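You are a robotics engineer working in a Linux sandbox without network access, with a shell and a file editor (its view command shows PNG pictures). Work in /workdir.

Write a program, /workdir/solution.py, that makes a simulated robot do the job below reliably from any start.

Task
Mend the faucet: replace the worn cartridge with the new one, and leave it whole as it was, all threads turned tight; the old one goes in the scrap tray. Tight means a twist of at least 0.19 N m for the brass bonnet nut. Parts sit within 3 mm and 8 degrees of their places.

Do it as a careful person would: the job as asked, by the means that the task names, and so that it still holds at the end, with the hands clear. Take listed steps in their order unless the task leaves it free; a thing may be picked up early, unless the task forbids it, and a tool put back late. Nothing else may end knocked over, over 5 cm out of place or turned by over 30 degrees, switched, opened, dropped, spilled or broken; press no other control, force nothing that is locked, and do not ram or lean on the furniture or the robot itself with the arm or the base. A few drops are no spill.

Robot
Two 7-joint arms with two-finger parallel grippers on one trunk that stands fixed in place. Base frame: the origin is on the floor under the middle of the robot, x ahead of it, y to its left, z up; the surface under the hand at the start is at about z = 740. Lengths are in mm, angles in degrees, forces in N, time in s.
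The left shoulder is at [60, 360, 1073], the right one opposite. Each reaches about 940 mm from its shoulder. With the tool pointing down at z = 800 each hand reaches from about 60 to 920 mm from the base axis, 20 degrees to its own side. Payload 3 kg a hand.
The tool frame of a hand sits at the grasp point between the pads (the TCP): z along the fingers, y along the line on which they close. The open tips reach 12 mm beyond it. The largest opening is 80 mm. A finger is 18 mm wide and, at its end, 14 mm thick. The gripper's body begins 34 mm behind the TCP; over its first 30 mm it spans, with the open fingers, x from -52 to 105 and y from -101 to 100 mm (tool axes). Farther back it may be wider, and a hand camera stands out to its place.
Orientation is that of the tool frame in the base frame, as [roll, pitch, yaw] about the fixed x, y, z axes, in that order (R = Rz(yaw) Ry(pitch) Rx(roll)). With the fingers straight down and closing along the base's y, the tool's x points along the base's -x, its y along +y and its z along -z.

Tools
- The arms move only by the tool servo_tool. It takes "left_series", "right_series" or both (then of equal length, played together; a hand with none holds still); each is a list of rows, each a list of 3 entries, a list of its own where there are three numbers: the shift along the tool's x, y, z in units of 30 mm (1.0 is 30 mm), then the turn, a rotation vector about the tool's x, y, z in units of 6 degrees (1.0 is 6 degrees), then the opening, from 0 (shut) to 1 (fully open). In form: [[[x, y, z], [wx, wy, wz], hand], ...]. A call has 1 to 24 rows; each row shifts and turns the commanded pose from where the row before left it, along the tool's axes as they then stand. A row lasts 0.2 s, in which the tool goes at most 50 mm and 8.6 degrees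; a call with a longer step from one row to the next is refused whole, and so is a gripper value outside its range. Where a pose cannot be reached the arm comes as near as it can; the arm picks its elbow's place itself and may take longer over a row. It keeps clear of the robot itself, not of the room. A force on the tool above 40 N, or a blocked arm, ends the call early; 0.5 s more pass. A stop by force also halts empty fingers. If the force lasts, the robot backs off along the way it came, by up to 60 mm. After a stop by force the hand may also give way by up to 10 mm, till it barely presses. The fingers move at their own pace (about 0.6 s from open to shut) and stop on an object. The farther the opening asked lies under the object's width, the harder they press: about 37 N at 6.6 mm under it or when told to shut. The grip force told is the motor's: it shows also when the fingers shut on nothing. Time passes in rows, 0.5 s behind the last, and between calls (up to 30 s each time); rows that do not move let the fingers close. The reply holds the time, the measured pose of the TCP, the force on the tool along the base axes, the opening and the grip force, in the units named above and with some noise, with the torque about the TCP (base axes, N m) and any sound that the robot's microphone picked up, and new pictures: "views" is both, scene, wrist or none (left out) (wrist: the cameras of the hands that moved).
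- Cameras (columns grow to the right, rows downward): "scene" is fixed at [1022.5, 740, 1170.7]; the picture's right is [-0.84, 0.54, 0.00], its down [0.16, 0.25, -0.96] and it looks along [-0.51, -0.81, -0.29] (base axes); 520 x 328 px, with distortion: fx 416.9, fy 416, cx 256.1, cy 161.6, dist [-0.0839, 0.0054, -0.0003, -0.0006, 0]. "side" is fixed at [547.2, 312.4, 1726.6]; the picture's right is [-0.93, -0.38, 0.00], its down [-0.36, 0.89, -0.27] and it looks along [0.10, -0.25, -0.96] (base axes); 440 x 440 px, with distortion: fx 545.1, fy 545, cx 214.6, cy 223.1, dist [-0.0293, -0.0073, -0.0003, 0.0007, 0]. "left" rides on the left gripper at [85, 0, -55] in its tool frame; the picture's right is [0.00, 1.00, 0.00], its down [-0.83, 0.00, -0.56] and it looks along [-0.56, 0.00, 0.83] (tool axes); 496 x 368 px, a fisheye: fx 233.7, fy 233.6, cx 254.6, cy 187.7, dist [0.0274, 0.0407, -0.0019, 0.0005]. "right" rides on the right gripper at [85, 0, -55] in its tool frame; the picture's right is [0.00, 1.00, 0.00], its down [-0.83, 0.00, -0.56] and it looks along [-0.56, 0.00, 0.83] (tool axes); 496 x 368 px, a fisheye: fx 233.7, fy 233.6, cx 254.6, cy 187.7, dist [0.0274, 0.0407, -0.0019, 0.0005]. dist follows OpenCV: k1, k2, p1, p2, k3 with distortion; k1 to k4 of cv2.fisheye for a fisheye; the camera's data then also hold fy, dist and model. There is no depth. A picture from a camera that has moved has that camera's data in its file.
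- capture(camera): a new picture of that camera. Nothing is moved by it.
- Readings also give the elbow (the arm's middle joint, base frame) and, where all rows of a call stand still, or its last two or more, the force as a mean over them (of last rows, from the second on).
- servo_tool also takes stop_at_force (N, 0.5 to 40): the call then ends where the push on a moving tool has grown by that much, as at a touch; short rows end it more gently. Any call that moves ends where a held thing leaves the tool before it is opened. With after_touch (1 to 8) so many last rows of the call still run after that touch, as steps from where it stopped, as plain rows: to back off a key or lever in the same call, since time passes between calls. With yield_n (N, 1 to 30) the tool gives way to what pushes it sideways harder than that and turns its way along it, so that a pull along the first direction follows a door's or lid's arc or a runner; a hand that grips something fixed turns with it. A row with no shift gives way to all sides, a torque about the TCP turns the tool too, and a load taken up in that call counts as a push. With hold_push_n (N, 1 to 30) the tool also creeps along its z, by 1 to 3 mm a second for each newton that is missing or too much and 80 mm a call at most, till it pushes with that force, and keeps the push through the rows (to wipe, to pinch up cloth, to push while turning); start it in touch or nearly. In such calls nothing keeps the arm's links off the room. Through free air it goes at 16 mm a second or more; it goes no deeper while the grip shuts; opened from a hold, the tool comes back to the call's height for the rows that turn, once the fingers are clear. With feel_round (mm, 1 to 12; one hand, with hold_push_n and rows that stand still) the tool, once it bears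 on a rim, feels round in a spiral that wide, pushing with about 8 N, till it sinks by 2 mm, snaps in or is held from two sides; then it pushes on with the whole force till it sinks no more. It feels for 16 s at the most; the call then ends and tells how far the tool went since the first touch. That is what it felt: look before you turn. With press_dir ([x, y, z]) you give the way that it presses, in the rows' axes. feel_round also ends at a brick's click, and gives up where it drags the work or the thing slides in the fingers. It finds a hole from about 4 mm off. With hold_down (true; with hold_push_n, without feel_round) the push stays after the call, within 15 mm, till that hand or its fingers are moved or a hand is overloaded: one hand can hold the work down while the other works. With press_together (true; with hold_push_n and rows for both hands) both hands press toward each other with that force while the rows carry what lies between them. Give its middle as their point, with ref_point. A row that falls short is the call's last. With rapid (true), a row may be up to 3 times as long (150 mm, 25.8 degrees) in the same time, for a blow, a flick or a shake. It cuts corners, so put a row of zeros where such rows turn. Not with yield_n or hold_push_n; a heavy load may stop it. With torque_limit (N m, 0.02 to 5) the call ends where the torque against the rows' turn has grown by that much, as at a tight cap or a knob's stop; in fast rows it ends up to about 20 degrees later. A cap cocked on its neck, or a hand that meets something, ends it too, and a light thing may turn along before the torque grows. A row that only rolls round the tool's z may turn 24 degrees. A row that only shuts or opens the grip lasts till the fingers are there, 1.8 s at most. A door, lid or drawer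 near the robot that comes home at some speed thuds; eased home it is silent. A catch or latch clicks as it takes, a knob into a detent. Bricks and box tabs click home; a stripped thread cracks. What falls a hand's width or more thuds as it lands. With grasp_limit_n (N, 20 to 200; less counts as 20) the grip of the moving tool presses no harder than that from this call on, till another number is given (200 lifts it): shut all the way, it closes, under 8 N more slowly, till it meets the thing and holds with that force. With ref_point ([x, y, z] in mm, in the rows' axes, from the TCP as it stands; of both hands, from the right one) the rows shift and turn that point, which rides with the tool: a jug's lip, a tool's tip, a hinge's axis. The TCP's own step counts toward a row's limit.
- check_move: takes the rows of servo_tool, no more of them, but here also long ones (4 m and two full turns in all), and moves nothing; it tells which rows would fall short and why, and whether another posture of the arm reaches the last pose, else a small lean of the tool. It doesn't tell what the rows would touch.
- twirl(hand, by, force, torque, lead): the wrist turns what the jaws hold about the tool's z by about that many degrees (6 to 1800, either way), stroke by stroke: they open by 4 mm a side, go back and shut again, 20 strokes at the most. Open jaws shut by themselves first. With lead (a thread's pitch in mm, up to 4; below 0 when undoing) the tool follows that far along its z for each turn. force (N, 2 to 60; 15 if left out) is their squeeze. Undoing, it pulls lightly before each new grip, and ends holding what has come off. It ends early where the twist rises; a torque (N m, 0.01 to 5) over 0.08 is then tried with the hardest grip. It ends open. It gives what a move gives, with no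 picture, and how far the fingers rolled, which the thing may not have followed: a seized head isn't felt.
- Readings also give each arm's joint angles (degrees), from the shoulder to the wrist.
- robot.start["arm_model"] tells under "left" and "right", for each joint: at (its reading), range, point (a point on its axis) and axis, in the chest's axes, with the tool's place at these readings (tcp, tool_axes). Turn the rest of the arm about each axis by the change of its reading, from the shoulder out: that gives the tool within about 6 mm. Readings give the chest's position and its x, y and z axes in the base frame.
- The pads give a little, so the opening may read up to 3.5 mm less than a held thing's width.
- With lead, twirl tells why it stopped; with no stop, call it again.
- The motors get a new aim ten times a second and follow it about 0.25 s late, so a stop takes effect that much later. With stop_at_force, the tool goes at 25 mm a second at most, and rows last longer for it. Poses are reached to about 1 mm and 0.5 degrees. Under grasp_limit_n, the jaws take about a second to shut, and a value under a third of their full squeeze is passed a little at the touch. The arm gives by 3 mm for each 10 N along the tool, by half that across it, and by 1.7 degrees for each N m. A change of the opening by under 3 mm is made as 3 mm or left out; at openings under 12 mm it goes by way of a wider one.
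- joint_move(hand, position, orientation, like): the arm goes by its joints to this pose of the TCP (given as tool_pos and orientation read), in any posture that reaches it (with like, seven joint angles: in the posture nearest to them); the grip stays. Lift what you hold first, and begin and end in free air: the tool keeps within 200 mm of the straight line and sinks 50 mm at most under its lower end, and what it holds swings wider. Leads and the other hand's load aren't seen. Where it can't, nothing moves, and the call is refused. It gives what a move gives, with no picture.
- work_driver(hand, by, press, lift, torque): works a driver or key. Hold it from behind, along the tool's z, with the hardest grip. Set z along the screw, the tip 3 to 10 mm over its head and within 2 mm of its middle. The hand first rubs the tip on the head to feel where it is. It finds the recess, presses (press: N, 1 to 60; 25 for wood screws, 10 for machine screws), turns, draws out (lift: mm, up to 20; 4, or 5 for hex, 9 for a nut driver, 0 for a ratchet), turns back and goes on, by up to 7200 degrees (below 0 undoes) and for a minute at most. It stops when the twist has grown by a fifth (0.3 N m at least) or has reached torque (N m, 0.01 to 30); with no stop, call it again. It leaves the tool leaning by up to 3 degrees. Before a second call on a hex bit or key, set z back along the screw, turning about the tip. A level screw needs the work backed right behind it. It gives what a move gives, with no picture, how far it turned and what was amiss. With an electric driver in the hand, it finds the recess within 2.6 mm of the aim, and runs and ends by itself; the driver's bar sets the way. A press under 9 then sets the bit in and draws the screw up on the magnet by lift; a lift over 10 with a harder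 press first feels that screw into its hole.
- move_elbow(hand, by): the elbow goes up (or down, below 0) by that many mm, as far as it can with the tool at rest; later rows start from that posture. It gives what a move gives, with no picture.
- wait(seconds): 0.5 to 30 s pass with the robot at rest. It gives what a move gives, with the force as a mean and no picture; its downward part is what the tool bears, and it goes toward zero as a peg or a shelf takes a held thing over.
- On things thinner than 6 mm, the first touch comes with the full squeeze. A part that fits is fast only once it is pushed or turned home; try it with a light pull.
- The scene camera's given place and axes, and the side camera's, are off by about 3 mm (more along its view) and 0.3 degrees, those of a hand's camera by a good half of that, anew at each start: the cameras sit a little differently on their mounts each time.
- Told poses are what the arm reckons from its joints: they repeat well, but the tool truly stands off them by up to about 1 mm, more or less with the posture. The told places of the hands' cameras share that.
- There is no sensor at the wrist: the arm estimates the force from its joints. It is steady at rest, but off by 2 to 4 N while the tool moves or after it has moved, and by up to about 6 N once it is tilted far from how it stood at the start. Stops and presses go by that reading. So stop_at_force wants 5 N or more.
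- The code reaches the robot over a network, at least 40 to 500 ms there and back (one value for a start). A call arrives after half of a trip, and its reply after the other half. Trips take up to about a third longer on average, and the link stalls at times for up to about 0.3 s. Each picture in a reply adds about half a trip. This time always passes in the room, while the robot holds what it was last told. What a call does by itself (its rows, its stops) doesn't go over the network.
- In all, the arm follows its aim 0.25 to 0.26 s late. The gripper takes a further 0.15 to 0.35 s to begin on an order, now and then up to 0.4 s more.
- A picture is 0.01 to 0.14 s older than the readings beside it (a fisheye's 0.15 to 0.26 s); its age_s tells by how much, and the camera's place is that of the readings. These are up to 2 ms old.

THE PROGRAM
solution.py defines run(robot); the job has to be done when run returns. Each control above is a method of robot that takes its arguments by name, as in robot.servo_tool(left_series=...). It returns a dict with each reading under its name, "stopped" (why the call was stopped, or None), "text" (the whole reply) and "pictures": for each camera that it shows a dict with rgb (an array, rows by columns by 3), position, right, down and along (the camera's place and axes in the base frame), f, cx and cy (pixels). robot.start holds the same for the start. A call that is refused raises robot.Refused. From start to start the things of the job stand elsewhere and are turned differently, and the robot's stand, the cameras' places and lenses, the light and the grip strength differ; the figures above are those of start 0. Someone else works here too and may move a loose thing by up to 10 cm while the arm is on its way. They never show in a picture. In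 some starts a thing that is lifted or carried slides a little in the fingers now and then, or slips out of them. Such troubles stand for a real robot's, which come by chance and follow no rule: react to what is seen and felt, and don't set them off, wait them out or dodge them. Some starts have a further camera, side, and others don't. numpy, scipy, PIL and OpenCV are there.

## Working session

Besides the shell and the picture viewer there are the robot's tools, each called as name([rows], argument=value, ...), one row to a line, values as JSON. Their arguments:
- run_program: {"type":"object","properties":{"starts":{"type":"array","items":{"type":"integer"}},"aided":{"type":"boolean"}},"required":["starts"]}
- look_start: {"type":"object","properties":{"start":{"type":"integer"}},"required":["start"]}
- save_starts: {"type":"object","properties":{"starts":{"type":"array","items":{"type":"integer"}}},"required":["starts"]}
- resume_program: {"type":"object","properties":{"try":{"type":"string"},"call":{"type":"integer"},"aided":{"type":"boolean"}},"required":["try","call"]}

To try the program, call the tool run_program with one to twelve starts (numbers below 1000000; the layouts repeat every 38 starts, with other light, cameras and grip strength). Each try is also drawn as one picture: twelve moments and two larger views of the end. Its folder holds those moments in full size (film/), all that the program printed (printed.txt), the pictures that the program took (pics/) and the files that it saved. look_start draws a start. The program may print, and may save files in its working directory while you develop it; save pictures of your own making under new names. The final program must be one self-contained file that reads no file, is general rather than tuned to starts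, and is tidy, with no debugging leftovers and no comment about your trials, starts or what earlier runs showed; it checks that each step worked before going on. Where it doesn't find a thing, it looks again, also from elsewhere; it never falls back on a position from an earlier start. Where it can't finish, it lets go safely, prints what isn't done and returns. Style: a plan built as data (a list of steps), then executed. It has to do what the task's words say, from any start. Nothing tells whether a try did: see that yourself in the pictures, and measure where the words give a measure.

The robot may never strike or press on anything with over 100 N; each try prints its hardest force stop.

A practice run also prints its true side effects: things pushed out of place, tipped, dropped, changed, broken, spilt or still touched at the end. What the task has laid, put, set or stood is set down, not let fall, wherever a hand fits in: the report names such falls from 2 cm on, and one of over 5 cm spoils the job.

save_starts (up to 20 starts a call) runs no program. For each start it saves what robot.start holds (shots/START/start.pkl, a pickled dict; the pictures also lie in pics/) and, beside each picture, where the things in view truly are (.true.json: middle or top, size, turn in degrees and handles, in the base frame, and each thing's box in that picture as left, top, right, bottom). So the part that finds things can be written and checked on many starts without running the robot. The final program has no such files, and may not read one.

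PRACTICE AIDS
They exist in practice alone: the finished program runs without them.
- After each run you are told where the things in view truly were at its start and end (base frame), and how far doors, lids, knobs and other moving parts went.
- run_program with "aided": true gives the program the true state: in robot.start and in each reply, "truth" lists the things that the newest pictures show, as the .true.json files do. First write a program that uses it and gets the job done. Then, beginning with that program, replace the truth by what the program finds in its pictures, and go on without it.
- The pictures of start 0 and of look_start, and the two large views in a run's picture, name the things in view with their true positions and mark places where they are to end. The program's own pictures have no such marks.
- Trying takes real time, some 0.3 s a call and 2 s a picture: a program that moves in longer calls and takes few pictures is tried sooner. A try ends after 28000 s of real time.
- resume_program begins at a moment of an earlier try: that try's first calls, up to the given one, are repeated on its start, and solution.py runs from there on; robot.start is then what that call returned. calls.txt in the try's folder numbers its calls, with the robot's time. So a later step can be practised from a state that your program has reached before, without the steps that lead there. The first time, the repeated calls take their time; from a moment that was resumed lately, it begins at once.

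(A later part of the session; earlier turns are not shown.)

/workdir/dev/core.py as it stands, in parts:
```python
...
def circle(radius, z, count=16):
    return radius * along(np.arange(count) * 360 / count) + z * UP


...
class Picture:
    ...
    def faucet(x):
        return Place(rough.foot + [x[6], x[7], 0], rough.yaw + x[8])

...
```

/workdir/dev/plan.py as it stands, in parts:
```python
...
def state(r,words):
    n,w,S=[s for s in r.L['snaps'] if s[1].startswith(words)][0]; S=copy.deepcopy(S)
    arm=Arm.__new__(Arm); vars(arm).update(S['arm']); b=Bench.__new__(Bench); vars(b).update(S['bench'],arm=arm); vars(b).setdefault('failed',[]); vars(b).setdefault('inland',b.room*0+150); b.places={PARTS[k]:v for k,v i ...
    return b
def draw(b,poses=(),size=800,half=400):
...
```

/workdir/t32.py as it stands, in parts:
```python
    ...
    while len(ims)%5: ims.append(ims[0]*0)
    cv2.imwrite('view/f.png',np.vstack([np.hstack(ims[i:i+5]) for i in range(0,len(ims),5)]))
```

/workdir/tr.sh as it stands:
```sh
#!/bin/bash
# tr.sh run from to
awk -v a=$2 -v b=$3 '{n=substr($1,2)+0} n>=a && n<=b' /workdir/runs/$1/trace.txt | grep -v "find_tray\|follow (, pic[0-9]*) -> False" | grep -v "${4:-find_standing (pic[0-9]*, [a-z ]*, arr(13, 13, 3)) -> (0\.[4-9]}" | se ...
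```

run_program(starts=[11,6,18,20,21,22,23,24,25,26,27,28], aided=true)

```text
start 11: the program ran to its end; ended at 525 s after 301 calls; force stops 0; side effects: none; picture: runs/040_start11/film.png
truly, at the start (base frame, mm): new cartridge middle [466.0, 35.0, 777.0], turned 142.0 degrees; faucet lever middle [530.0, -80.0, 879.0], turned -180.0 degrees; chrome dome middle [495.0, -80.0, 834.0], turned -180.0 degrees; scrap tray top [687.0, -52.0, 744.0], turned -168.0 degrees; faucet leaflet middle [665.0, -285.0, 873.0], turned 179.0 degrees; cover plate middle [786.0, -629.0, 869.0], turned 90.0 degrees; cover plate middle [786.0, -629.0, 863.0], turned 89.0 degrees
truly, at the end (base frame, mm): new cartridge middle [495.0, -82.0, 839.0], turned 180.0 degrees; faucet lever middle [531.0, -80.0, 879.0], turned 180.0 degrees; chrome dome middle [495.0, -80.0, 834.0], turned 180.0 degrees; worn cartridge middle [693.0, -45.0, 781.0], turned 170.0 degrees; scrap tray top [687.0, -52.0, 744.0], turned -168.0 degrees; faucet leaflet middle [665.0, -285.0, 873.0], turned 179.0 degrees; scrap tray middle [687.0, -52.0, 752.0], turned -168.0 degrees; blue liner tile middle [804.0, -85.0, 748.0], turned -90.0 degrees; blue liner tile middle [804.0, 50.0, 748.0], turned -90.0 degrees
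[301] The faucet is mended.

start 6: the program ran to its end; ended at 547 s after 320 calls; force stops 0; side effects: none; picture: runs/040_start6/film.png
truly, at the start (base frame, mm): new cartridge middle [476.0, 3.0, 777.0], turned 50.0 degrees; faucet lever middle [644.0, -35.0, 879.0], turned -135.0 degrees; chrome dome middle [619.0, -60.0, 834.0], turned -135.0 degrees; scrap tray top [560.0, 105.0, 744.0], turned -141.0 degrees; scrap tray middle [560.0, 105.0, 752.0], turned -141.0 degrees; blue liner tile middle [745.0, 250.0, 748.0], turned -45.0 degrees; green tile middle [764.0, 320.0, 745.0], turned -135.0 degrees; faucet leaflet middle [866.0, -166.0, 873.0], turned -120.0 degrees; blue liner tile middle [841.0, 155.0, 748.0], turned -45.0 degrees; patterned tile middle [820.0, 264.0, 745.0], turned 45.0 degrees
truly, at the end (base frame, mm): new cartridge middle [621.0, -61.0, 839.0], turned -135.0 degrees; faucet lever middle [645.0, -35.0, 879.0], turned -135.0 degrees; chrome dome middle [619.0, -60.0, 834.0], turned -135.0 degrees; worn cartridge middle [564.0, 103.0, 781.0], turned -100.0 degrees; scrap tray top [560.0, 105.0, 744.0], turned -141.0 degrees; faucet leaflet middle [866.0, -166.0, 873.0], turned -120.0 degrees; scrap tray middle [560.0, 105.0, 752.0], turned -141.0 degrees; blue liner tile middle [841.0, 155.0, 748.0], turned -45.0 degrees
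[201] While trying to put the nut back: the arm was stopped (stopped in row 4 (right hand): the held thing left the tool; the commanded pose is now the measured one).
[320] The faucet is mended.

start 18: the program ran to its end; ended at 744 s after 347 calls; force stops 0; side effects: none; picture: runs/040_start18/film.png
truly, at the start (base frame, mm): new cartridge middle [469.0, 5.0, 777.0], turned 62.0 degrees; faucet lever middle [714.0, 36.0, 879.0], turned -135.0 degrees; chrome dome middle [689.0, 11.0, 834.0], turned -135.0 degrees; scrap tray top [701.0, 250.0, 744.0], turned -129.0 degrees; scrap tray middle [701.0, 250.0, 752.0], turned -129.0 degrees; blue liner tile middle [816.0, 321.0, 748.0], turned -45.0 degrees; green tile middle [835.0, 391.0, 745.0], turned -135.0 degrees; patterned tile middle [891.0, 335.0, 745.0], turned 45.0 degrees; blue liner tile middle [911.0, 226.0, 748.0], turned -45.0 degrees
truly, at the end (base frame, mm): new cartridge middle [691.0, 9.0, 839.0], turned -135.0 degrees; faucet lever middle [715.0, 35.0, 879.0], turned -135.0 degrees; chrome dome middle [689.0, 11.0, 834.0], turned -135.0 degrees; worn cartridge middle [703.0, 248.0, 781.0], turned -150.0 degrees; scrap tray top [701.0, 250.0, 744.0], turned -129.0 degrees; faucet leaflet middle [902.0, -114.0, 873.0], turned -131.0 degrees; scrap tray middle [701.0, 250.0, 752.0], turned -129.0 degrees; blue liner tile middle [911.0, 226.0, 748.0], turned -45.0 degrees
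[347] The faucet is mended.

start 20: the program ran to its end; ended at 317 s after 192 calls; force stops 0; side effects: none; picture: runs/040_start20/film.png
truly, at the start (base frame, mm): new cartridge middle [750.0, 11.0, 777.0], turned 42.0 degrees; faucet lever middle [780.0, -70.0, 879.0], turned -90.0 degrees; chrome dome middle [780.0, -105.0, 834.0], turned -90.0 degrees; scrap tray top [638.0, 17.0, 744.0], turned -55.0 degrees; blue liner tile middle [650.0, 204.0, 748.0], turned 0.0 degrees; green tile middle [614.0, 267.0, 745.0], turned -90.0 degrees; patterned tile middle [693.0, 267.0, 745.0], turned 90.0 degrees; scrap tray middle [638.0, 17.0, 752.0], turned -55.0 degrees; green tile middle [614.0, 346.0, 745.0], turned -90.0 degrees; blue liner tile middle [785.0, 204.0, 748.0], turned 0.0 degrees; patterned tile middle [693.0, 346.0, 745.0], turned -90.0 degrees; long white tile middle [798.0, 267.0, 745.0], turned 0.0 degrees; long white tile middle [798.0, 346.0, 745.0], turned 0.0 degrees
truly, at the end (base frame, mm): new cartridge middle [750.0, 11.0, 777.0], turned 42.0 degrees; limit ring middle [659.0, 146.0, 744.0], turned 60.0 degrees; faucet lever middle [652.0, -123.0, 760.0], turned -120.0 degrees; brass bonnet nut middle [660.0, -238.0, 761.0], turned 20.0 degrees; chrome dome middle [756.0, -238.0, 764.0], turned -90.0 degrees; worn cartridge middle [643.0, 17.0, 781.0], turned -100.0 degrees; scrap tray top [638.0, 17.0, 744.0], turned -55.0 degrees; scrap tray middle [638.0, 17.0, 752.0], turned -55.0 degrees; blue liner tile middle [785.0, 204.0, 748.0], turned 0.0 degrees; blue liner tile middle [650.0, 204.0, 748.0], turned 0.0 degrees; patterned tile middle [693.0, 267.0, 745.0], turned 90.0 degrees; long white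 tile middle [798.0, 267.0, 745.0], turned 0.0 degrees; faucet leaflet middle [1086.0, -11.0, 873.0], turned -85.0 degrees; green tile middle [614.0, 267.0, 745.0], turned -90.0 degrees
[149] While trying to push in the new cartridge: the new cartridge is not where it should be.
[163] While trying to push in the new cartridge: the new cartridge is not where it should be.
[177] While trying to push in the new cartridge: the new cartridge is not where it should be.
[191] While trying to push in the new cartridge: the new cartridge is not where it should be.
[192] Not done: push in the new cartridge; put the ring back; put the nut back; tighten the nut; push the dome back on; push the lever back on; take the hand away.

start 21: the program ran to its end; ended at 544 s after 320 calls; force stops 0; side effects: none; picture: runs/040_start21/film.png
truly, at the start (base frame, mm): new cartridge middle [525.0, -183.0, 777.0], turned -38.0 degrees; faucet lever middle [714.0, -106.0, 879.0], turned -135.0 degrees; chrome dome middle [689.0, -131.0, 834.0], turned -135.0 degrees; scrap tray top [665.0, 14.0, 744.0], turned -141.0 degrees; scrap tray middle [665.0, 14.0, 752.0], turned -141.0 degrees; blue liner tile middle [816.0, 180.0, 748.0], turned -45.0 degrees; green tile middle [835.0, 250.0, 745.0], turned -135.0 degrees; patterned tile middle [891.0, 194.0, 745.0], turned 45.0 degrees; blue liner tile middle [911.0, 84.0, 748.0], turned -45.0 degrees; green tile middle [891.0, 305.0, 745.0], turned -135.0 degrees; long white tile middle [965.0, 119.0, 745.0], turned -45.0 degrees; patterned tile middle [947.0, 250.0, 745.0], turned -135.0 degrees
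truly, at the end (base frame, mm): new cartridge middle [691.0, -132.0, 839.0], turned -135.0 degrees; faucet lever middle [715.0, -105.0, 879.0], turned -135.0 degrees; chrome dome middle [689.0, -131.0, 834.0], turned -135.0 degrees; worn cartridge middle [667.0, 13.0, 781.0], turned -100.0 degrees; scrap tray top [665.0, 14.0, 744.0], turned -141.0 degrees; faucet leaflet middle [895.0, -229.0, 873.0], turned -148.0 degrees; scrap tray middle [665.0, 14.0, 752.0], turned -141.0 degrees; blue liner tile middle [911.0, 84.0, 748.0], turned -45.0 degrees
[320] The faucet is mended.

start 22: the program ran to its end; ended at 525 s after 321 calls; force stops 0; side effects: none; picture: runs/040_start22/film.png
truly, at the start (base frame, mm): new cartridge middle [455.0, -47.0, 777.0], turned 11.0 degrees; faucet lever middle [608.0, 0.0, 879.0], turned -135.0 degrees; chrome dome middle [583.0, -25.0, 834.0], turned -135.0 degrees; scrap tray top [631.0, 186.0, 744.0], turned -118.0 degrees; scrap tray middle [631.0, 186.0, 752.0], turned -118.0 degrees; blue liner tile middle [710.0, 286.0, 748.0], turned -45.0 degrees; green tile middle [729.0, 356.0, 745.0], turned -135.0 degrees
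truly, at the end (base frame, mm): new cartridge middle [585.0, -26.0, 839.0], turned -135.0 degrees; faucet lever middle [609.0, 0.0, 879.0], turned -135.0 degrees; chrome dome middle [583.0, -25.0, 834.0], turned -135.0 degrees; worn cartridge middle [633.0, 182.0, 781.0], turned -150.0 degrees; scrap tray top [631.0, 186.0, 744.0], turned -118.0 degrees; scrap tray middle [631.0, 186.0, 752.0], turned -118.0 degrees; faucet leaflet middle [883.0, -106.0, 873.0], turned -123.0 degrees; blue liner tile middle [805.0, 190.0, 748.0], turned -45.0 degrees
[321] The faucet is mended.

start 23: the program ran to its end; ended at 525 s after 299 calls; force stops 0; side effects: none; picture: runs/040_start23/film.png
truly, at the start (base frame, mm): new cartridge middle [481.0, 37.0, 777.0], turned -24.0 degrees; faucet lever middle [644.0, 36.0, 879.0], turned -135.0 degrees; chrome dome middle [619.0, 11.0, 834.0], turned -135.0 degrees; scrap tray top [601.0, 212.0, 744.0], turned -127.0 degrees; scrap tray middle [601.0, 212.0, 752.0], turned -127.0 degrees; faucet leaflet middle [850.0, -73.0, 873.0], turned -129.0 degrees; blue liner tile middle [745.0, 321.0, 748.0], turned -45.0 degrees
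truly, at the end (base frame, mm): new cartridge middle [620.0, 9.0, 839.0], turned -135.0 degrees; faucet lever middle [644.0, 35.0, 879.0], turned -135.0 degrees; chrome dome middle [619.0, 11.0, 834.0], turned -135.0 degrees; worn cartridge middle [604.0, 209.0, 781.0], turned -150.0 degrees; scrap tray top [601.0, 212.0, 744.0], turned -127.0 degrees; faucet leaflet middle [850.0, -73.0, 873.0], turned -129.0 degrees; scrap tray middle [601.0, 212.0, 752.0], turned -127.0 degrees; blue liner tile middle [841.0, 226.0, 748.0], turned -45.0 degrees
[299] The faucet is mended.

start 24: the program ran to its end; ended at 533 s after 308 calls; force stops 0; side effects: none; picture: runs/040_start24/film.png
truly, at the start (base frame, mm): new cartridge middle [627.0, -86.0, 777.0], turned 8.0 degrees; faucet lever middle [644.0, 36.0, 879.0], turned -135.0 degrees; chrome dome middle [619.0, 11.0, 834.0], turned -135.0 degrees; scrap tray top [582.0, 153.0, 744.0], turned -112.0 degrees; scrap tray middle [582.0, 153.0, 752.0], turned -112.0 degrees
truly, at the end (base frame, mm): new cartridge middle [620.0, 9.0, 839.0], turned -136.0 degrees; faucet lever middle [644.0, 35.0, 879.0], turned -136.0 degrees; chrome dome middle [619.0, 11.0, 834.0], turned -135.0 degrees; worn cartridge middle [582.0, 150.0, 781.0], turned -150.0 degrees; scrap tray top [582.0, 153.0, 744.0], turned -112.0 degrees; scrap tray middle [582.0, 153.0, 752.0], turned -112.0 degrees; faucet leaflet middle [921.0, -50.0, 873.0], turned -130.0 degrees; blue liner tile middle [841.0, 226.0, 748.0], turned -45.0 degrees
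[308] The faucet is mended.

start 25: the program ran to its end; ended at 2341 s after 782 calls; force stops 0; side effects: mixer dome on the floor; picture: runs/040_start25/film.png
truly, at the start (base frame, mm): new cartridge middle [515.0, 96.0, 777.0], turned 173.0 degrees; faucet lever middle [608.0, 0.0, 879.0], turned -135.0 degrees; chrome dome middle [583.0, -25.0, 834.0], turned -135.0 degrees; scrap tray top [657.0, 119.0, 744.0], turned -99.0 degrees; faucet leaflet middle [823.0, -156.0, 873.0], turned -140.0 degrees; blue liner tile middle [710.0, 286.0, 748.0], turned -45.0 degrees; green tile middle [729.0, 356.0, 745.0], turned -135.0 degrees; scrap tray middle [657.0, 119.0, 752.0], turned -99.0 degrees; patterned tile middle [785.0, 300.0, 745.0], turned 45.0 degrees; blue liner tile middle [805.0, 190.0, 748.0], turned -45.0 degrees; green tile middle [785.0, 412.0, 745.0], turned -135.0 degrees; patterned tile middle [841.0, 356.0, 745.0], turned -135.0 degrees; long white tile middle [859.0, 226.0, 745.0], turned -45.0 degrees
truly, at the end (base frame, mm): new cartridge middle [585.0, -26.0, 839.0], turned -135.0 degrees; faucet lever middle [403.0, -48.0, 760.0], turned 45.0 degrees; brass bonnet nut middle [583.0, -25.0, 833.0], turned -136.0 degrees; chrome dome middle [588.0, -125.0, 28.0], turned -81.0 degrees; worn cartridge middle [659.0, 119.0, 781.0], turned -150.0 degrees; scrap tray top [657.0, 119.0, 744.0], turned -99.0 degrees; faucet leaflet middle [823.0, -156.0, 873.0], turned -140.0 degrees
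[300] While trying to push the dome back on: the dome slipped out of the jaws.
[461] While trying to push the dome back on: the dome is not to be seen.
[621] While trying to push the dome back on: the dome is not to be seen.
[781] While trying to push the dome back on: the dome is not to be seen.
[782] Not done: push the dome back on; push the lever back on; take the hand away.

start 26: the program ran to its end; ended at 604 s after 350 calls; force stops 1, the hardest at 40 N; side effects: none; picture: runs/040_start26/film.png
truly, at the start (base frame, mm): new cartridge middle [614.0, -111.0, 777.0], turned 94.0 degrees; faucet lever middle [644.0, 36.0, 879.0], turned -135.0 degrees; chrome dome middle [619.0, 11.0, 834.0], turned -135.0 degrees; scrap tray top [683.0, 177.0, 744.0], turned -163.0 degrees; scrap tray middle [683.0, 177.0, 752.0], turned -163.0 degrees; blue liner tile middle [745.0, 321.0, 748.0], turned -45.0 degrees; green tile middle [764.0, 391.0, 745.0], turned -135.0 degrees
truly, at the end (base frame, mm): new cartridge middle [620.0, 9.0, 839.0], turned -138.0 degrees; faucet lever middle [645.0, 34.0, 879.0], turned -138.0 degrees; chrome dome middle [619.0, 11.0, 834.0], turned -135.0 degrees; worn cartridge middle [685.0, 173.0, 781.0], turned -150.0 degrees; scrap tray top [683.0, 177.0, 744.0], turned -163.0 degrees; scrap tray middle [683.0, 177.0, 752.0], turned -163.0 degrees; faucet leaflet middle [911.0, -46.0, 873.0], turned -132.0 degrees; blue liner tile middle [841.0, 226.0, 748.0], turned -45.0 degrees
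[350] The faucet is mended.

start 27: the program ran to its end; ended at 593 s after 362 calls; force stops 0; side effects: none; picture: runs/040_start27/film.png
truly, at the start (base frame, mm): new cartridge middle [654.0, -226.0, 777.0], turned 28.0 degrees; faucet lever middle [714.0, -35.0, 879.0], turned -135.0 degrees; chrome dome middle [689.0, -60.0, 834.0], turned -135.0 degrees; scrap tray top [644.0, 58.0, 744.0], turned -149.0 degrees; scrap tray middle [644.0, 58.0, 752.0], turned -149.0 degrees; blue liner tile middle [816.0, 250.0, 748.0], turned -45.0 degrees; green tile middle [835.0, 320.0, 745.0], turned -135.0 degrees
truly, at the end (base frame, mm): new cartridge middle [691.0, -61.0, 839.0], turned -135.0 degrees; faucet lever middle [715.0, -35.0, 879.0], turned -135.0 degrees; chrome dome middle [689.0, -60.0, 834.0], turned -135.0 degrees; worn cartridge middle [646.0, 55.0, 781.0], turned -100.0 degrees; scrap tray top [644.0, 58.0, 744.0], turned -149.0 degrees; scrap tray middle [644.0, 58.0, 752.0], turned -149.0 degrees; faucet leaflet middle [942.0, -232.0, 873.0], turned -126.0 degrees; blue liner tile middle [911.0, 155.0, 748.0], turned -45.0 degrees
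[362] The faucet is mended.

start 28: the program ran to its end; ended at 591 s after 328 calls; force stops 1, the hardest at 40 N; side effects: none; picture: runs/040_start28/film.png
truly, at the start (base frame, mm): new cartridge middle [553.0, -105.0, 777.0], turned 48.0 degrees; faucet lever middle [714.0, -35.0, 879.0], turned -135.0 degrees; chrome dome middle [689.0, -60.0, 834.0], turned -135.0 degrees; scrap tray top [786.0, 134.0, 744.0], turned -154.0 degrees; blue liner tile middle [816.0, 250.0, 748.0], turned -45.0 degrees; scrap tray middle [786.0, 134.0, 752.0], turned -154.0 degrees; green tile middle [835.0, 320.0, 745.0], turned -135.0 degrees
truly, at the end (base frame, mm): new cartridge middle [691.0, -62.0, 839.0], turned -135.0 degrees; faucet lever middle [715.0, -36.0, 879.0], turned -135.0 degrees; chrome dome middle [689.0, -60.0, 834.0], turned -135.0 degrees; worn cartridge middle [789.0, 131.0, 781.0], turned -150.0 degrees; scrap tray top [786.0, 134.0, 744.0], turned -154.0 degrees; scrap tray middle [786.0, 134.0, 752.0], turned -154.0 degrees; faucet leaflet middle [982.0, -228.0, 873.0], turned -136.0 degrees; blue liner tile middle [911.0, 155.0, 748.0], turned -45.0 degrees; blue liner tile middle [816.0, 250.0, 748.0], turned -45.0 degrees
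[328] The faucet is mended.
```

```bash
cd /workdir; ./tr.sh 040_start20 136 165 NOTHING | grep -v "   mv"; echo; ./tr.sh 040_start25 286 304; echo; ./tr.sh 040_start6 190 212
```

```text
[138] > set_down (, )
[138] best_pose (, worn cartridge, 12) -> ([640.  16. 808.], 80.00, 0.00)
[140] find_standing (pic140, new cartridge) -> (0.73, [750.57  10.41 740.  ])
[140] find_standing (pic140, ring) -> (0.00, None)
[140] find_standing (pic140, ring) -> (0.19, [585.29  38.53 744.  ])
[140] find_held (pic140, Hold(worn cartridge,[ -0.  -0. -64.],p0.0,y0.0), [639.5  16.4 935.2]) -> (0.55, [  1.47  -0.05 -64.02], 0.90)
[140] Hold(worn cartridge,[  1.47  -0.05 -64.02],p0.9,y0.0)
[143] > release (, [641.41  17.45 744.  ])
[146] find_standing (pic146, worn cartridge) -> (0.61, [641.09  17.66 744.  ])
[146] STEP push in the new cartridge
[146] > lower_onto_faucet (, new cartridge)
[146] > take (, new cartridge)
[147] > read_yaw (, new cartridge)
[149] find_standing (pic149, new cartridge) -> (0.00, None)
[149] find_standing (pic149, new cartridge) -> (0.00, None)
[149] find_standing (pic149, lever) -> (0.44, [ 634.52 -153.85  740.  ])
[149] find_standing (pic149, dome) -> (0.56, [ 754.97 -238.37  740.  ])
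[149] find_standing (pic149, nut) -> (0.85, [ 658.94 -238.84  740.  ])
[149] find_standing (pic149, ring) -> (0.79, [659.6 145.5 740. ])
[149] find_standing (pic149, worn cartridge) -> (0.40, [640.6  18.  744. ])
[149] find_standing (pic149, new cartridge) -> (0.00, None)
[149] PRINT While trying to push in the new cartridge: the new cartridge is not where it should be.
[149] > stand_up (, new cartridge)
[149] > locate (, new cartridge)
[157] find_lying ((pic151, pic153, pic155, pic157), new cartridge) -> (0.41, Pose([751.29   8.87 777.39] tilt0 top>-75 x[ 1.    0.04 -0.  ])) 1.4s
[157] STEP push in the new cartridge
[157] > lower_onto_faucet (, new cartridge)
[157] > take (, new cartridge)
[157] > read_yaw (, new cartridge)
[159] find_standing (pic159, lever) -> (0.36, [ 633.98 -153.58  740.  ])
[159] find_standing (pic159, dome) -> (0.56, [ 753.98 -238.42  740.  ])
[159] find_standing (pic159, nut) -> (0.71, [ 658.71 -238.56  740.  ])
[159] find_standing (pic159, worn cartridge) -> (0.52, [640.23  17.62 744.  ])
[159] find_standing (pic159, new cartridge) -> (0.81, [751.34   9.11 740.  ])
[159] find_standing (pic159, new cartridge) -> (0.81, [751.35   9.13 740.  ])
[161] find_standing (pic161, ring) -> (0.78, [659.35 145.19 740.  ])
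[161] find_standing (pic161, worn cartridge) -> (0.50, [640.81  17.37 744.  ])
[161] find_standing (pic161, new cartridge) -> (0.80, [751.67   9.07 740.  ])
[161] find_standing (pic161, new cartridge) -> (0.80, [751.68   9.05 740.  ])
[163] find_standing (pic163, lever) -> (0.42, [ 634.43 -153.59  740.  ])
[163] find_standing (pic163, dome) -> (0.58, [ 754.79 -238.44  740.  ])
[163] find_standing (pic163, nut) -> (0.85, [ 658.84 -238.75  740.  ])
[163] find_standing (pic163, ring) -> (0.78, [659.53 145.58 740.  ])
[163] find_standing (pic163, worn cartridge) -> (0.49, [640.47  17.62 744.  ])
[163] find_standing (pic163, new cartridge) -> (0.00, None)
[163] find_standing (pic163, new cartridge) -> (0.00, None)
[163] find_standing (pic163, new cartridge) -> (0.00, None)
[163] PRINT While trying to push in the new cartridge: the new cartridge is not where it should be.
[163] > stand_up (, new cartridge)
[163] > locate (, new cartridge)

[286]    mv2 t474.5 [583.2, -24.6, 843.6] [180.0, 0.0, 131.6] F[-0.9, -1.0, -1.7] Tz0.72 g47.9   [(-136.0, 833.0)]
[287]    mv2 t475.5 [583.2, -24.7, 843.6] [180.0, 0.0, 130.2] F[-1.2, -0.2, -0.1] Tz0.8 g48.2   [(-136.0, 833.0)]
[287] > release ()
[288]    mv1 t476.7 [583.2, -24.6, 843.6] [-180.0, 0.0, 128.7] F[-0.2, -0.5, -1.3] Tz-0.08 g63.3   
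[288] > check_seated (, nut)
[289]    mv3 t477.8 [582.9, -24.8, 893.4] [-180.0, 0.0, 128.7] F[0.3, -0.5, -1.2] Tz0.01 g63.3   
[290] find_standing (pic290, nut) -> (0.62, [583.32 -25.16 812.  ])
[290] STEP push the dome back on
[290] > lower_onto_faucet (, dome)
[290] > take (, dome)
[291]    mv2 t479.4 [582.9, -24.3, 935.2] [180.0, 0.0, 128.2] F[-0.2, 0.2, -1.1] Tz-0.21 g78.1   
[291] best_pose (, dome, 15) -> ([ 499.32 -119.89  778.  ], 14.87, 0.00)
[292]    mv10 t482.0 [499.4, -119.8, 935.1] [180.0, 0.1, -165.0] F[-0.3, -0.9, 0.0] Tz-0.17 g78.1   
[294]    mv3 t483.4 [500.1, -119.6, 846.4] [-179.9, 0.1, -165.1] F[-0.7, 0.0, -0.3] Tz-0.08 g78.1   
[295]    mv9 t485.8 [499.4, -119.8, 814.1] [180.0, 0.1, -165.1] F[0.8, -0.1, -1.4] Tz-0.08 g78.1 {'saf': 7}  
[297]    mv1 t486.9 [500.1, -120.3, 814.1] [180.0, 0.1, -165.1] F[0.0, 0.0, -0.9] Tz-0.08 g78.1   
[298]    mv9 t489.2 [500.2, -119.3, 777.9] [180.0, 0.1, -165.1] F[1.0, -0.9, -0.2] Tz0.04 g78.1 {'saf': 7}  
[298] > grip (, dome)
[299]    mv1 t490.9 [500.3, -119.3, 777.8] [180.0, 0.1, -165.1] F[1.0, -0.8, -0.1] Tz0.04 g55.7   
[300]    mv5 t492.4 [500.7, -118.9, 935.4] [180.0, -0.1, -165.1] F[0.2, -0.1, -1.7] Tz-0.17 g47.9   ['heard: thud']
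[300] PRINT While trying to push the dome back on: the dome slipped out of the jaws.
[301]    mv1 t493.6 [501.0, -119.1, 934.7] [180.0, -0.1, -165.1] F[-0.2, -0.8, -0.8] Tz-0.15 g79.8   ['heard: thud']
[301] > stand_up (, dome)
[301] > locate (, dome)
[302]    mv6 t495.4 [467.3, -150.3, 934.6] [179.9, -0.1, -141.4] F[0.7, 0.9, 0.0] Tz-0.04 g79.8   ['heard: thud']
[304]    mv14 t498.8 [470.4, -85.9, 934.9] [179.7, 0.1, 132.5] F[-0.9, -0.5, -0.5] Tz0.0 g79.8   

[190]    mv3 t322.3 [618.6, -61.4, 905.4] [-179.8, -2.5, -134.7] F[-1.8, -0.9, 0.4] Tz-0.15 g48.6   
[191] find_standing (pic191, ring) -> (0.48, [619.11 -60.93 840.  ])
[191] STEP put the nut back
[191] > lower_onto_faucet (, nut)
[191] > take (, nut)
[192]    mv1 t323.7 [618.7, -60.3, 935.1] [180.0, -2.5, -135.0] F[-0.8, -1.1, 0.0] Tz-0.14 g70.5   
[192] best_pose (, nut, 15) -> ([428.81 -72.81 772.  ], 80.04, 0.00)
[193]    mv7 t325.7 [428.6, -73.1, 934.9] [179.8, 0.1, -100.0] F[-0.4, -0.9, -1.5] Tz-0.11 g70.5   
[195]    mv3 t327.2 [429.2, -72.9, 847.9] [179.8, 0.1, -100.0] F[-2.7, -1.7, 1.7] Tz-0.33 g70.5   
[196]    mv10 t329.7 [428.6, -72.7, 807.9] [-179.8, 0.1, -100.0] F[-1.9, -1.4, 1.6] Tz-0.12 g70.5 {'saf': 7}  
[198]    mv1 t330.8 [428.6, -72.8, 808.1] [-179.8, 0.1, -100.0] F[-1.9, -1.3, 1.7] Tz-0.11 g70.5   
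[199]    mv9 t333.1 [428.1, -72.3, 771.7] [-179.8, 0.1, -100.0] F[-1.3, -1.4, 3.3] Tz-0.02 g70.5 {'saf': 7}  
[199] > grip (, nut)
[200]    mv1 t334.8 [428.0, -72.3, 771.8] [-180.0, 0.1, -100.0] F[-1.7, -0.9, 1.0] Tz-0.23 g49.4   
[201]    mv5 t336.1 [428.9, -72.6, 888.7] [179.9, -0.1, -100.0] F[-0.8, -1.9, -0.5] Tz-0.17 g14.0  STOP row 4 : the held thing left the tool; the commanded pose is now the measured one [(-84.0, 761.0)
[201] PRINT While trying to put the nut back: the arm was stopped (row 4 : the held thing left the tool; the commanded pose is now the measured one).
[202]    mv1 t337.5 [428.7, -72.3, 888.7] [179.9, -0.1, -100.0] F[-1.5, -1.3, -0.3] Tz-0.09 g80.1   
[202] > stand_up (, nut)
[202] > locate (, nut)
[203]    mv2 t338.4 [428.4, -72.5, 935.1] [179.9, -0.1, -100.0] F[-0.8, -0.7, 0.9] Tz0.03 g80.1   
[204]    mv19 t342.8 [401.9, -37.3, 935.2] [179.8, 0.2, 133.6] F[-1.7, -2.0, 0.5] Tz-0.07 g80.1   
[206]    mv14 t346.2 [393.0, -100.0, 935.1] [179.8, 0.1, -142.4] F[0.1, 1.9, 0.2] Tz-0.1 g80.1   
[208]    mv14 t349.7 [456.5, -107.7, 935.1] [179.9, -0.3, -57.5] F[-2.6, -0.9, 0.9] Tz-0.1 g80.1   
[210]    mv15 t353.4 [464.3, -45.3, 934.7] [-179.9, 0.0, 37.9] F[-1.8, -3.4, 0.2] Tz-0.27 g80.1   
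[211] find_lying ((pic205, pic207, pic209, pic211), nut) -> (0.55, Pose([434.48 -64.09 761.09] tilt0 top>-43 x[ 1.    0.02 -0.01])) 1.4s
[211] STEP put the nut back
[211] > lower_onto_faucet (, nut)
[211] > take (, nut)
[211] best_pose (, nut, 15) -> ([434.48 -64.09 772.  ], 90.00, 0.00)
[212]    mv19 t359.2 [434.7, -63.9, 935.1] [180.0, 0.1, -90.1] F[-0.9, -0.3, 1.1] Tz-0.05 g71.0   
```

```bash
cd /workdir; for s in 26 28; do python3 - <<E
from dev.an import *
r=Run('040_start$s')
for n,(name,k,rep) in enumerate(r.L['calls'],1):
    if rep.get('stopped') and ('asked' not in rep['stopped'] or '40' in rep['stopped']): print($s,n,rep['stopped'])
    f=rep.get(r.L['side']+'_wrist_force')
    if f is not None and name!='capture' and np.linalg.norm(f)>33: print($s,n,f,{a:b for a,b in k.items() if 'series' not in a},(rep['stopped'] or '')[:100])
E
grep -n -i "force" runs/040_start$s/calls.txt | grep -v asked | head -3; done; head -5 runs/040_start26/calls.txt
```

```text
26 263 stopped in row 1 (left hand): the force on the tool passed its limit at 40 N (the readings are from after the stop); the commanded pose is now the measured one
28 315 stopped in row 1 (left hand): the force on the tool passed its limit at 40 N (the readings are from after the stop); the commanded pose is now the measured one
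1 1.0 s servo_tool
2 3.2 s servo_tool
3 4.1 s servo_tool
4 6.8 s servo_tool
5 6.9 s capture
```

```bash
cd /workdir; ./tr.sh 040_start26 250 272; echo; ./tr.sh 040_start28 304 324
```

```text
[250]    mv12 t437.7 [620.0, 9.9, 848.1] [-179.9, 0.0, -131.8] F[-1.1, -1.0, -1.8] Tz0.37 g64.0   
[251]    mv1 t438.6 [618.6, 10.6, 846.7] [-179.9, -0.1, -132.0] F[-1.7, -0.2, -0.7] Tz0.28 g64.0   
[251] > grip (, nut)
[252]    mv1 t439.9 [618.7, 10.7, 846.5] [-179.9, -0.1, -132.3] F[-1.6, 0.5, -0.8] Tz0.25 g48.0   
[253]    mv1 t440.8 [618.7, 10.7, 846.5] [-179.9, -0.1, -132.3] F[-3.1, 1.6, 3.2] Tz0.24 g48.0   [(81.0, 835.0)]
[254]    mv24 t447.1 [618.9, 10.2, 845.9] [-179.9, -0.1, 97.5] F[-2.0, -1.1, 1.9] Tz0.22 g48.0 {'tl': 0.2}  [(-50.0, 835.0)]
[255]    mv22 t450.3 [618.7, 10.2, 845.7] [-179.9, -0.1, 46.6] F[-1.0, 0.4, -0.5] Tz0.18 g48.0 {'tl': 0.2} STOP row 11 : torque [(-101.0, 834.0)]
[256]    mv2 t451.4 [618.7, 10.2, 845.7] [-179.9, -0.1, 44.8] F[-2.0, -1.0, 2.9] Tz0.28 g48.0   [(-102.0, 834.0)]
[257]    mv2 t452.6 [618.7, 10.2, 845.7] [-179.9, -0.1, 43.5] F[-6.5, 3.3, 4.1] Tz0.33 g48.0   [(-104.0, 834.0)]
[258]    mv2 t453.7 [618.7, 10.3, 845.7] [-179.9, -0.1, 42.0] F[-1.9, -1.0, 2.3] Tz0.25 g48.0   [(-105.0, 834.0)]
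[259]    mv12 t457.2 [618.6, 10.5, 845.4] [-179.9, 0.0, -22.0] F[-4.7, 2.9, 3.3] Tz0.23 g48.0 {'tl': 0.2}  [(-169.0, 834.0)]
[259] > release ()
[260]    mv1 t458.9 [618.6, 10.5, 845.4] [-179.9, 0.0, -22.0] F[-1.2, 1.1, 0.3] Tz0.19 g64.0   
[261]    mv12 t462.0 [619.4, 10.4, 847.4] [-179.9, 0.0, -131.8] F[-1.2, 0.6, -0.7] Tz0.17 g64.0   
[262]    mv1 t463.2 [619.3, 10.2, 845.2] [-179.9, 0.1, -132.3] F[-0.5, -1.3, 0.5] Tz0.24 g64.0   
[262] > grip (, nut)
[263]    mv1 t464.4 [618.8, 10.7, 845.3] [179.9, 0.0, -132.3] F[-1.3, -1.5, -1.3] Tz0.27 g48.8  STOP row 1 : the force on the tool passed its limit at 40 N (the readings are from after the stop); the 
[264]    mv1 t466.3 [618.8, 10.6, 843.9] [179.9, 0.0, -132.3] F[-2.6, -0.7, -0.4] Tz0.24 g48.8   ['stops so far: 1, the hardest at 40 N'][(-169.0, 834.0)]
[265]    mv24 t473.0 [618.7, 10.3, 843.4] [179.9, 0.0, 97.8] F[-2.8, -0.4, -0.7] Tz0.07 g48.8 {'tl': 0.2}  ['stops so far: 1, the hardest at 40 N'][(61.0, 834.0)]
[266]    mv22 t474.2 [619.0, 10.1, 843.2] [179.9, 0.0, 91.4] F[-1.0, 0.5, 0.1] Tz0.21 g48.8 {'tl': 0.2} STOP row 3 : torque ['stops so far: 1, the hardest at 40 N'][(55.0, 834.0)]
[267]    mv2 t476.0 [619.0, 10.1, 843.2] [179.9, 0.0, 89.8] F[0.3, -0.8, -2.0] Tz0.17 g48.8   ['stops so far: 1, the hardest at 40 N'][(53.0, 834.0)]
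[268]    mv2 t477.1 [619.0, 10.1, 843.2] [179.9, 0.0, 88.6] F[-0.4, -1.3, -2.0] Tz0.2 g48.8   ['stops so far: 1, the hardest at 40 N'][(52.0, 834.0)]
[269]    mv2 t478.4 [618.9, 10.2, 843.2] [179.9, 0.0, 86.8] F[-1.9, 0.2, -3.9] Tz0.16 g48.8   ['stops so far: 1, the hardest at 40 N'][(50.0, 834.0)]
[270]    mv20 t480.3 [618.9, 10.2, 843.2] [179.9, 0.0, 67.9] F[-2.9, 1.9, -0.1] Tz0.24 g48.8 {'tl': 0.2} STOP row 4 : torque ['stops so far: 1, the hardest at 40 N'][(31.0, 833.0)]
[271]    mv2 t481.4 [618.9, 10.2, 843.2] [179.9, 0.0, 66.9] F[-2.9, -1.7, -0.9] Tz0.15 g48.8   ['stops so far: 1, the hardest at 40 N'][(30.0, 833.0)]
[272]    mv2 t482.5 [618.9, 10.2, 843.2] [179.9, 0.0, 65.3] F[-2.3, 0.9, 1.2] Tz0.21 g48.8   ['stops so far: 1, the hardest at 40 N'][(29.0, 833.0)]

[304]    mv1 t555.1 [689.5, -60.1, 846.6] [180.0, -0.3, 105.1] F[1.7, 1.4, -0.4] Tz-0.01 g70.8   
[305]    mv3 t556.4 [689.0, -60.0, 896.8] [179.8, -0.7, 105.1] F[-0.2, 1.0, -1.5] Tz-0.03 g70.8   
[306] find_standing (pic306, dome) -> (0.59, [689.24 -59.96 810.  ])
[306] STEP push the lever back on
[306] > lower_onto_faucet (, lever)
[306] > take (, lever)
[307]    mv2 t558.4 [689.2, -60.2, 934.5] [179.8, -0.7, 105.1] F[2.9, -0.1, 1.5] Tz-0.02 g67.8   
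[307] best_pose (, lever, 15) -> ([618.19  84.97 761.  ], -105.04, 0.00)
[308]    mv6 t560.5 [618.2, 85.3, 934.3] [179.9, 0.3, 74.8] F[0.1, -0.1, -0.6] Tz0.06 g67.8   
[310]    mv3 t562.4 [617.7, 84.0, 846.4] [-179.9, -0.1, 74.8] F[-0.1, -0.7, 0.1] Tz0.03 g67.8   
[311]    mv10 t565.1 [619.2, 85.0, 808.1] [-179.9, -0.1, 74.8] F[0.4, -0.3, -1.1] Tz-0.02 g67.8 {'saf': 7}  
[312] find_standing (pic312, worn cartridge) -> (0.00, None)
[312] find_standing (pic312, worn cartridge) -> (0.22, [688.8   54.04 740.  ])
[313]    mv1 t566.7 [619.2, 85.1, 808.1] [-179.9, -0.1, 74.8] F[0.5, -0.4, -1.2] Tz-0.02 g67.8   
[314]    mv12 t569.8 [618.6, 84.6, 761.3] [179.9, 0.1, 75.1] F[-0.2, 0.0, 0.2] Tz-0.01 g67.8 {'saf': 7}  
[314] > grip (, lever)
[315]    mv1 t571.1 [618.4, 84.7, 761.3] [179.9, 0.2, 75.1] F[1.3, 0.2, 1.2] Tz-0.05 g44.6  STOP row 1 : the force on the tool passed its limit at 40 N (the readings are from after the stop); the comm
[316]    mv5 t572.8 [618.3, 85.0, 935.9] [179.9, 0.2, 75.1] F[1.8, 0.3, -1.9] Tz0.01 g44.6   ['stops so far: 1, the hardest at 40 N']
[317]    mv6 t574.9 [690.0, -59.6, 935.1] [-179.9, -0.1, 45.1] F[1.3, 1.6, -0.6] Tz-0.09 g44.6   ['stops so far: 1, the hardest at 40 N']
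[318] find_held (pic318, Hold(lever,[ -0.  -0. -21.],p0.0,y180.0), [690.  -59.6 935.1]) -> (0.41, [  0.14   0.22 -21.  ], -0.48) 0.5s
[318] peak_yaw (arr(360,)) -> 45.00
[318] Hold(lever,[  0.14   0.22 -21.  ],p-0.5,y180.0)
[319]    mv1 t576.8 [689.9, -59.6, 934.9] [179.8, -0.5, 45.2] F[0.5, 0.3, -1.5] Tz-0.09 g44.6   ['stops so far: 1, the hardest at 40 N']
[320]    mv9 t579.3 [689.6, -59.1, 901.3] [179.8, -0.5, 45.2] F[0.7, -0.1, -1.3] Tz-0.02 g44.6 {'saf': 7}  ['stops so far: 1, the hardest at 40 N']
[321]    mv1 t580.2 [689.3, -59.1, 900.5] [179.8, -0.5, 45.2] F[0.6, 0.0, -1.4] Tz-0.02 g44.6   ['stops so far: 1, the hardest at 40 N']
[322]    mv10 t583.2 [689.7, -59.9, 882.2] [179.8, -0.5, 45.2] F[0.6, -1.5, -0.9] Tz-0.05 g44.6 {'saf': 7} STOP row 10 : force ['stops so far: 1, the hardest at 40 N']
[323]    mv10 t585.4 [689.7, -59.8, 882.2] [179.6, -0.4, 45.2] F[0.8, -0.9, -0.2] Tz-0.06 g44.6 {'saf': 12} STOP row 8 : force ['stops so far: 1, the hardest at 40 N']
[323] > check_seated (, lever)
[323] > release ()
[324]    mv1 t587.0 [689.7, -59.8, 882.1] [-179.9, -0.7, 45.2] F[0.7, -0.1, -0.3] Tz-0.05 g60.6   ['stops so far: 1, the hardest at 40 N']
```

```bash
cd /workdir; cat > t36.py <<'E'
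from dev.plan import *
ims=[]
for s in sys.argv[2:]:
    b=state(Run(f'{sys.argv[1]}_start{s}'),'push in'); im=draw(b,size=500,half=400); c=b.faucet.foot; k=500/800
    for p,i in zip(b.spots,b.inland):
        if 0<i<13: cv2.circle(im,(int(250-(p[1]-c[1])*k),int(250-(p[0]-c[0])*k)),2,(0,0,255),-1)
    cv2.circle(im,(int(250-(b.arm.shoulder[1]-c[1])*k),int(250-(b.arm.shoulder[0]-c[0])*k)),int(800*k),(255,0,255)); cv2.putText(im,s,(5,20),0,0.7,(255,255,255))
    ims.append(im)
cv2.imwrite('view/f.png',np.vstack([np.hstack(ims[i:i+3]) for i in range(0,len(ims),3)]))
E
python3 t36.py 040 25 11 20 21 24 28
```

```text
(no output)
```

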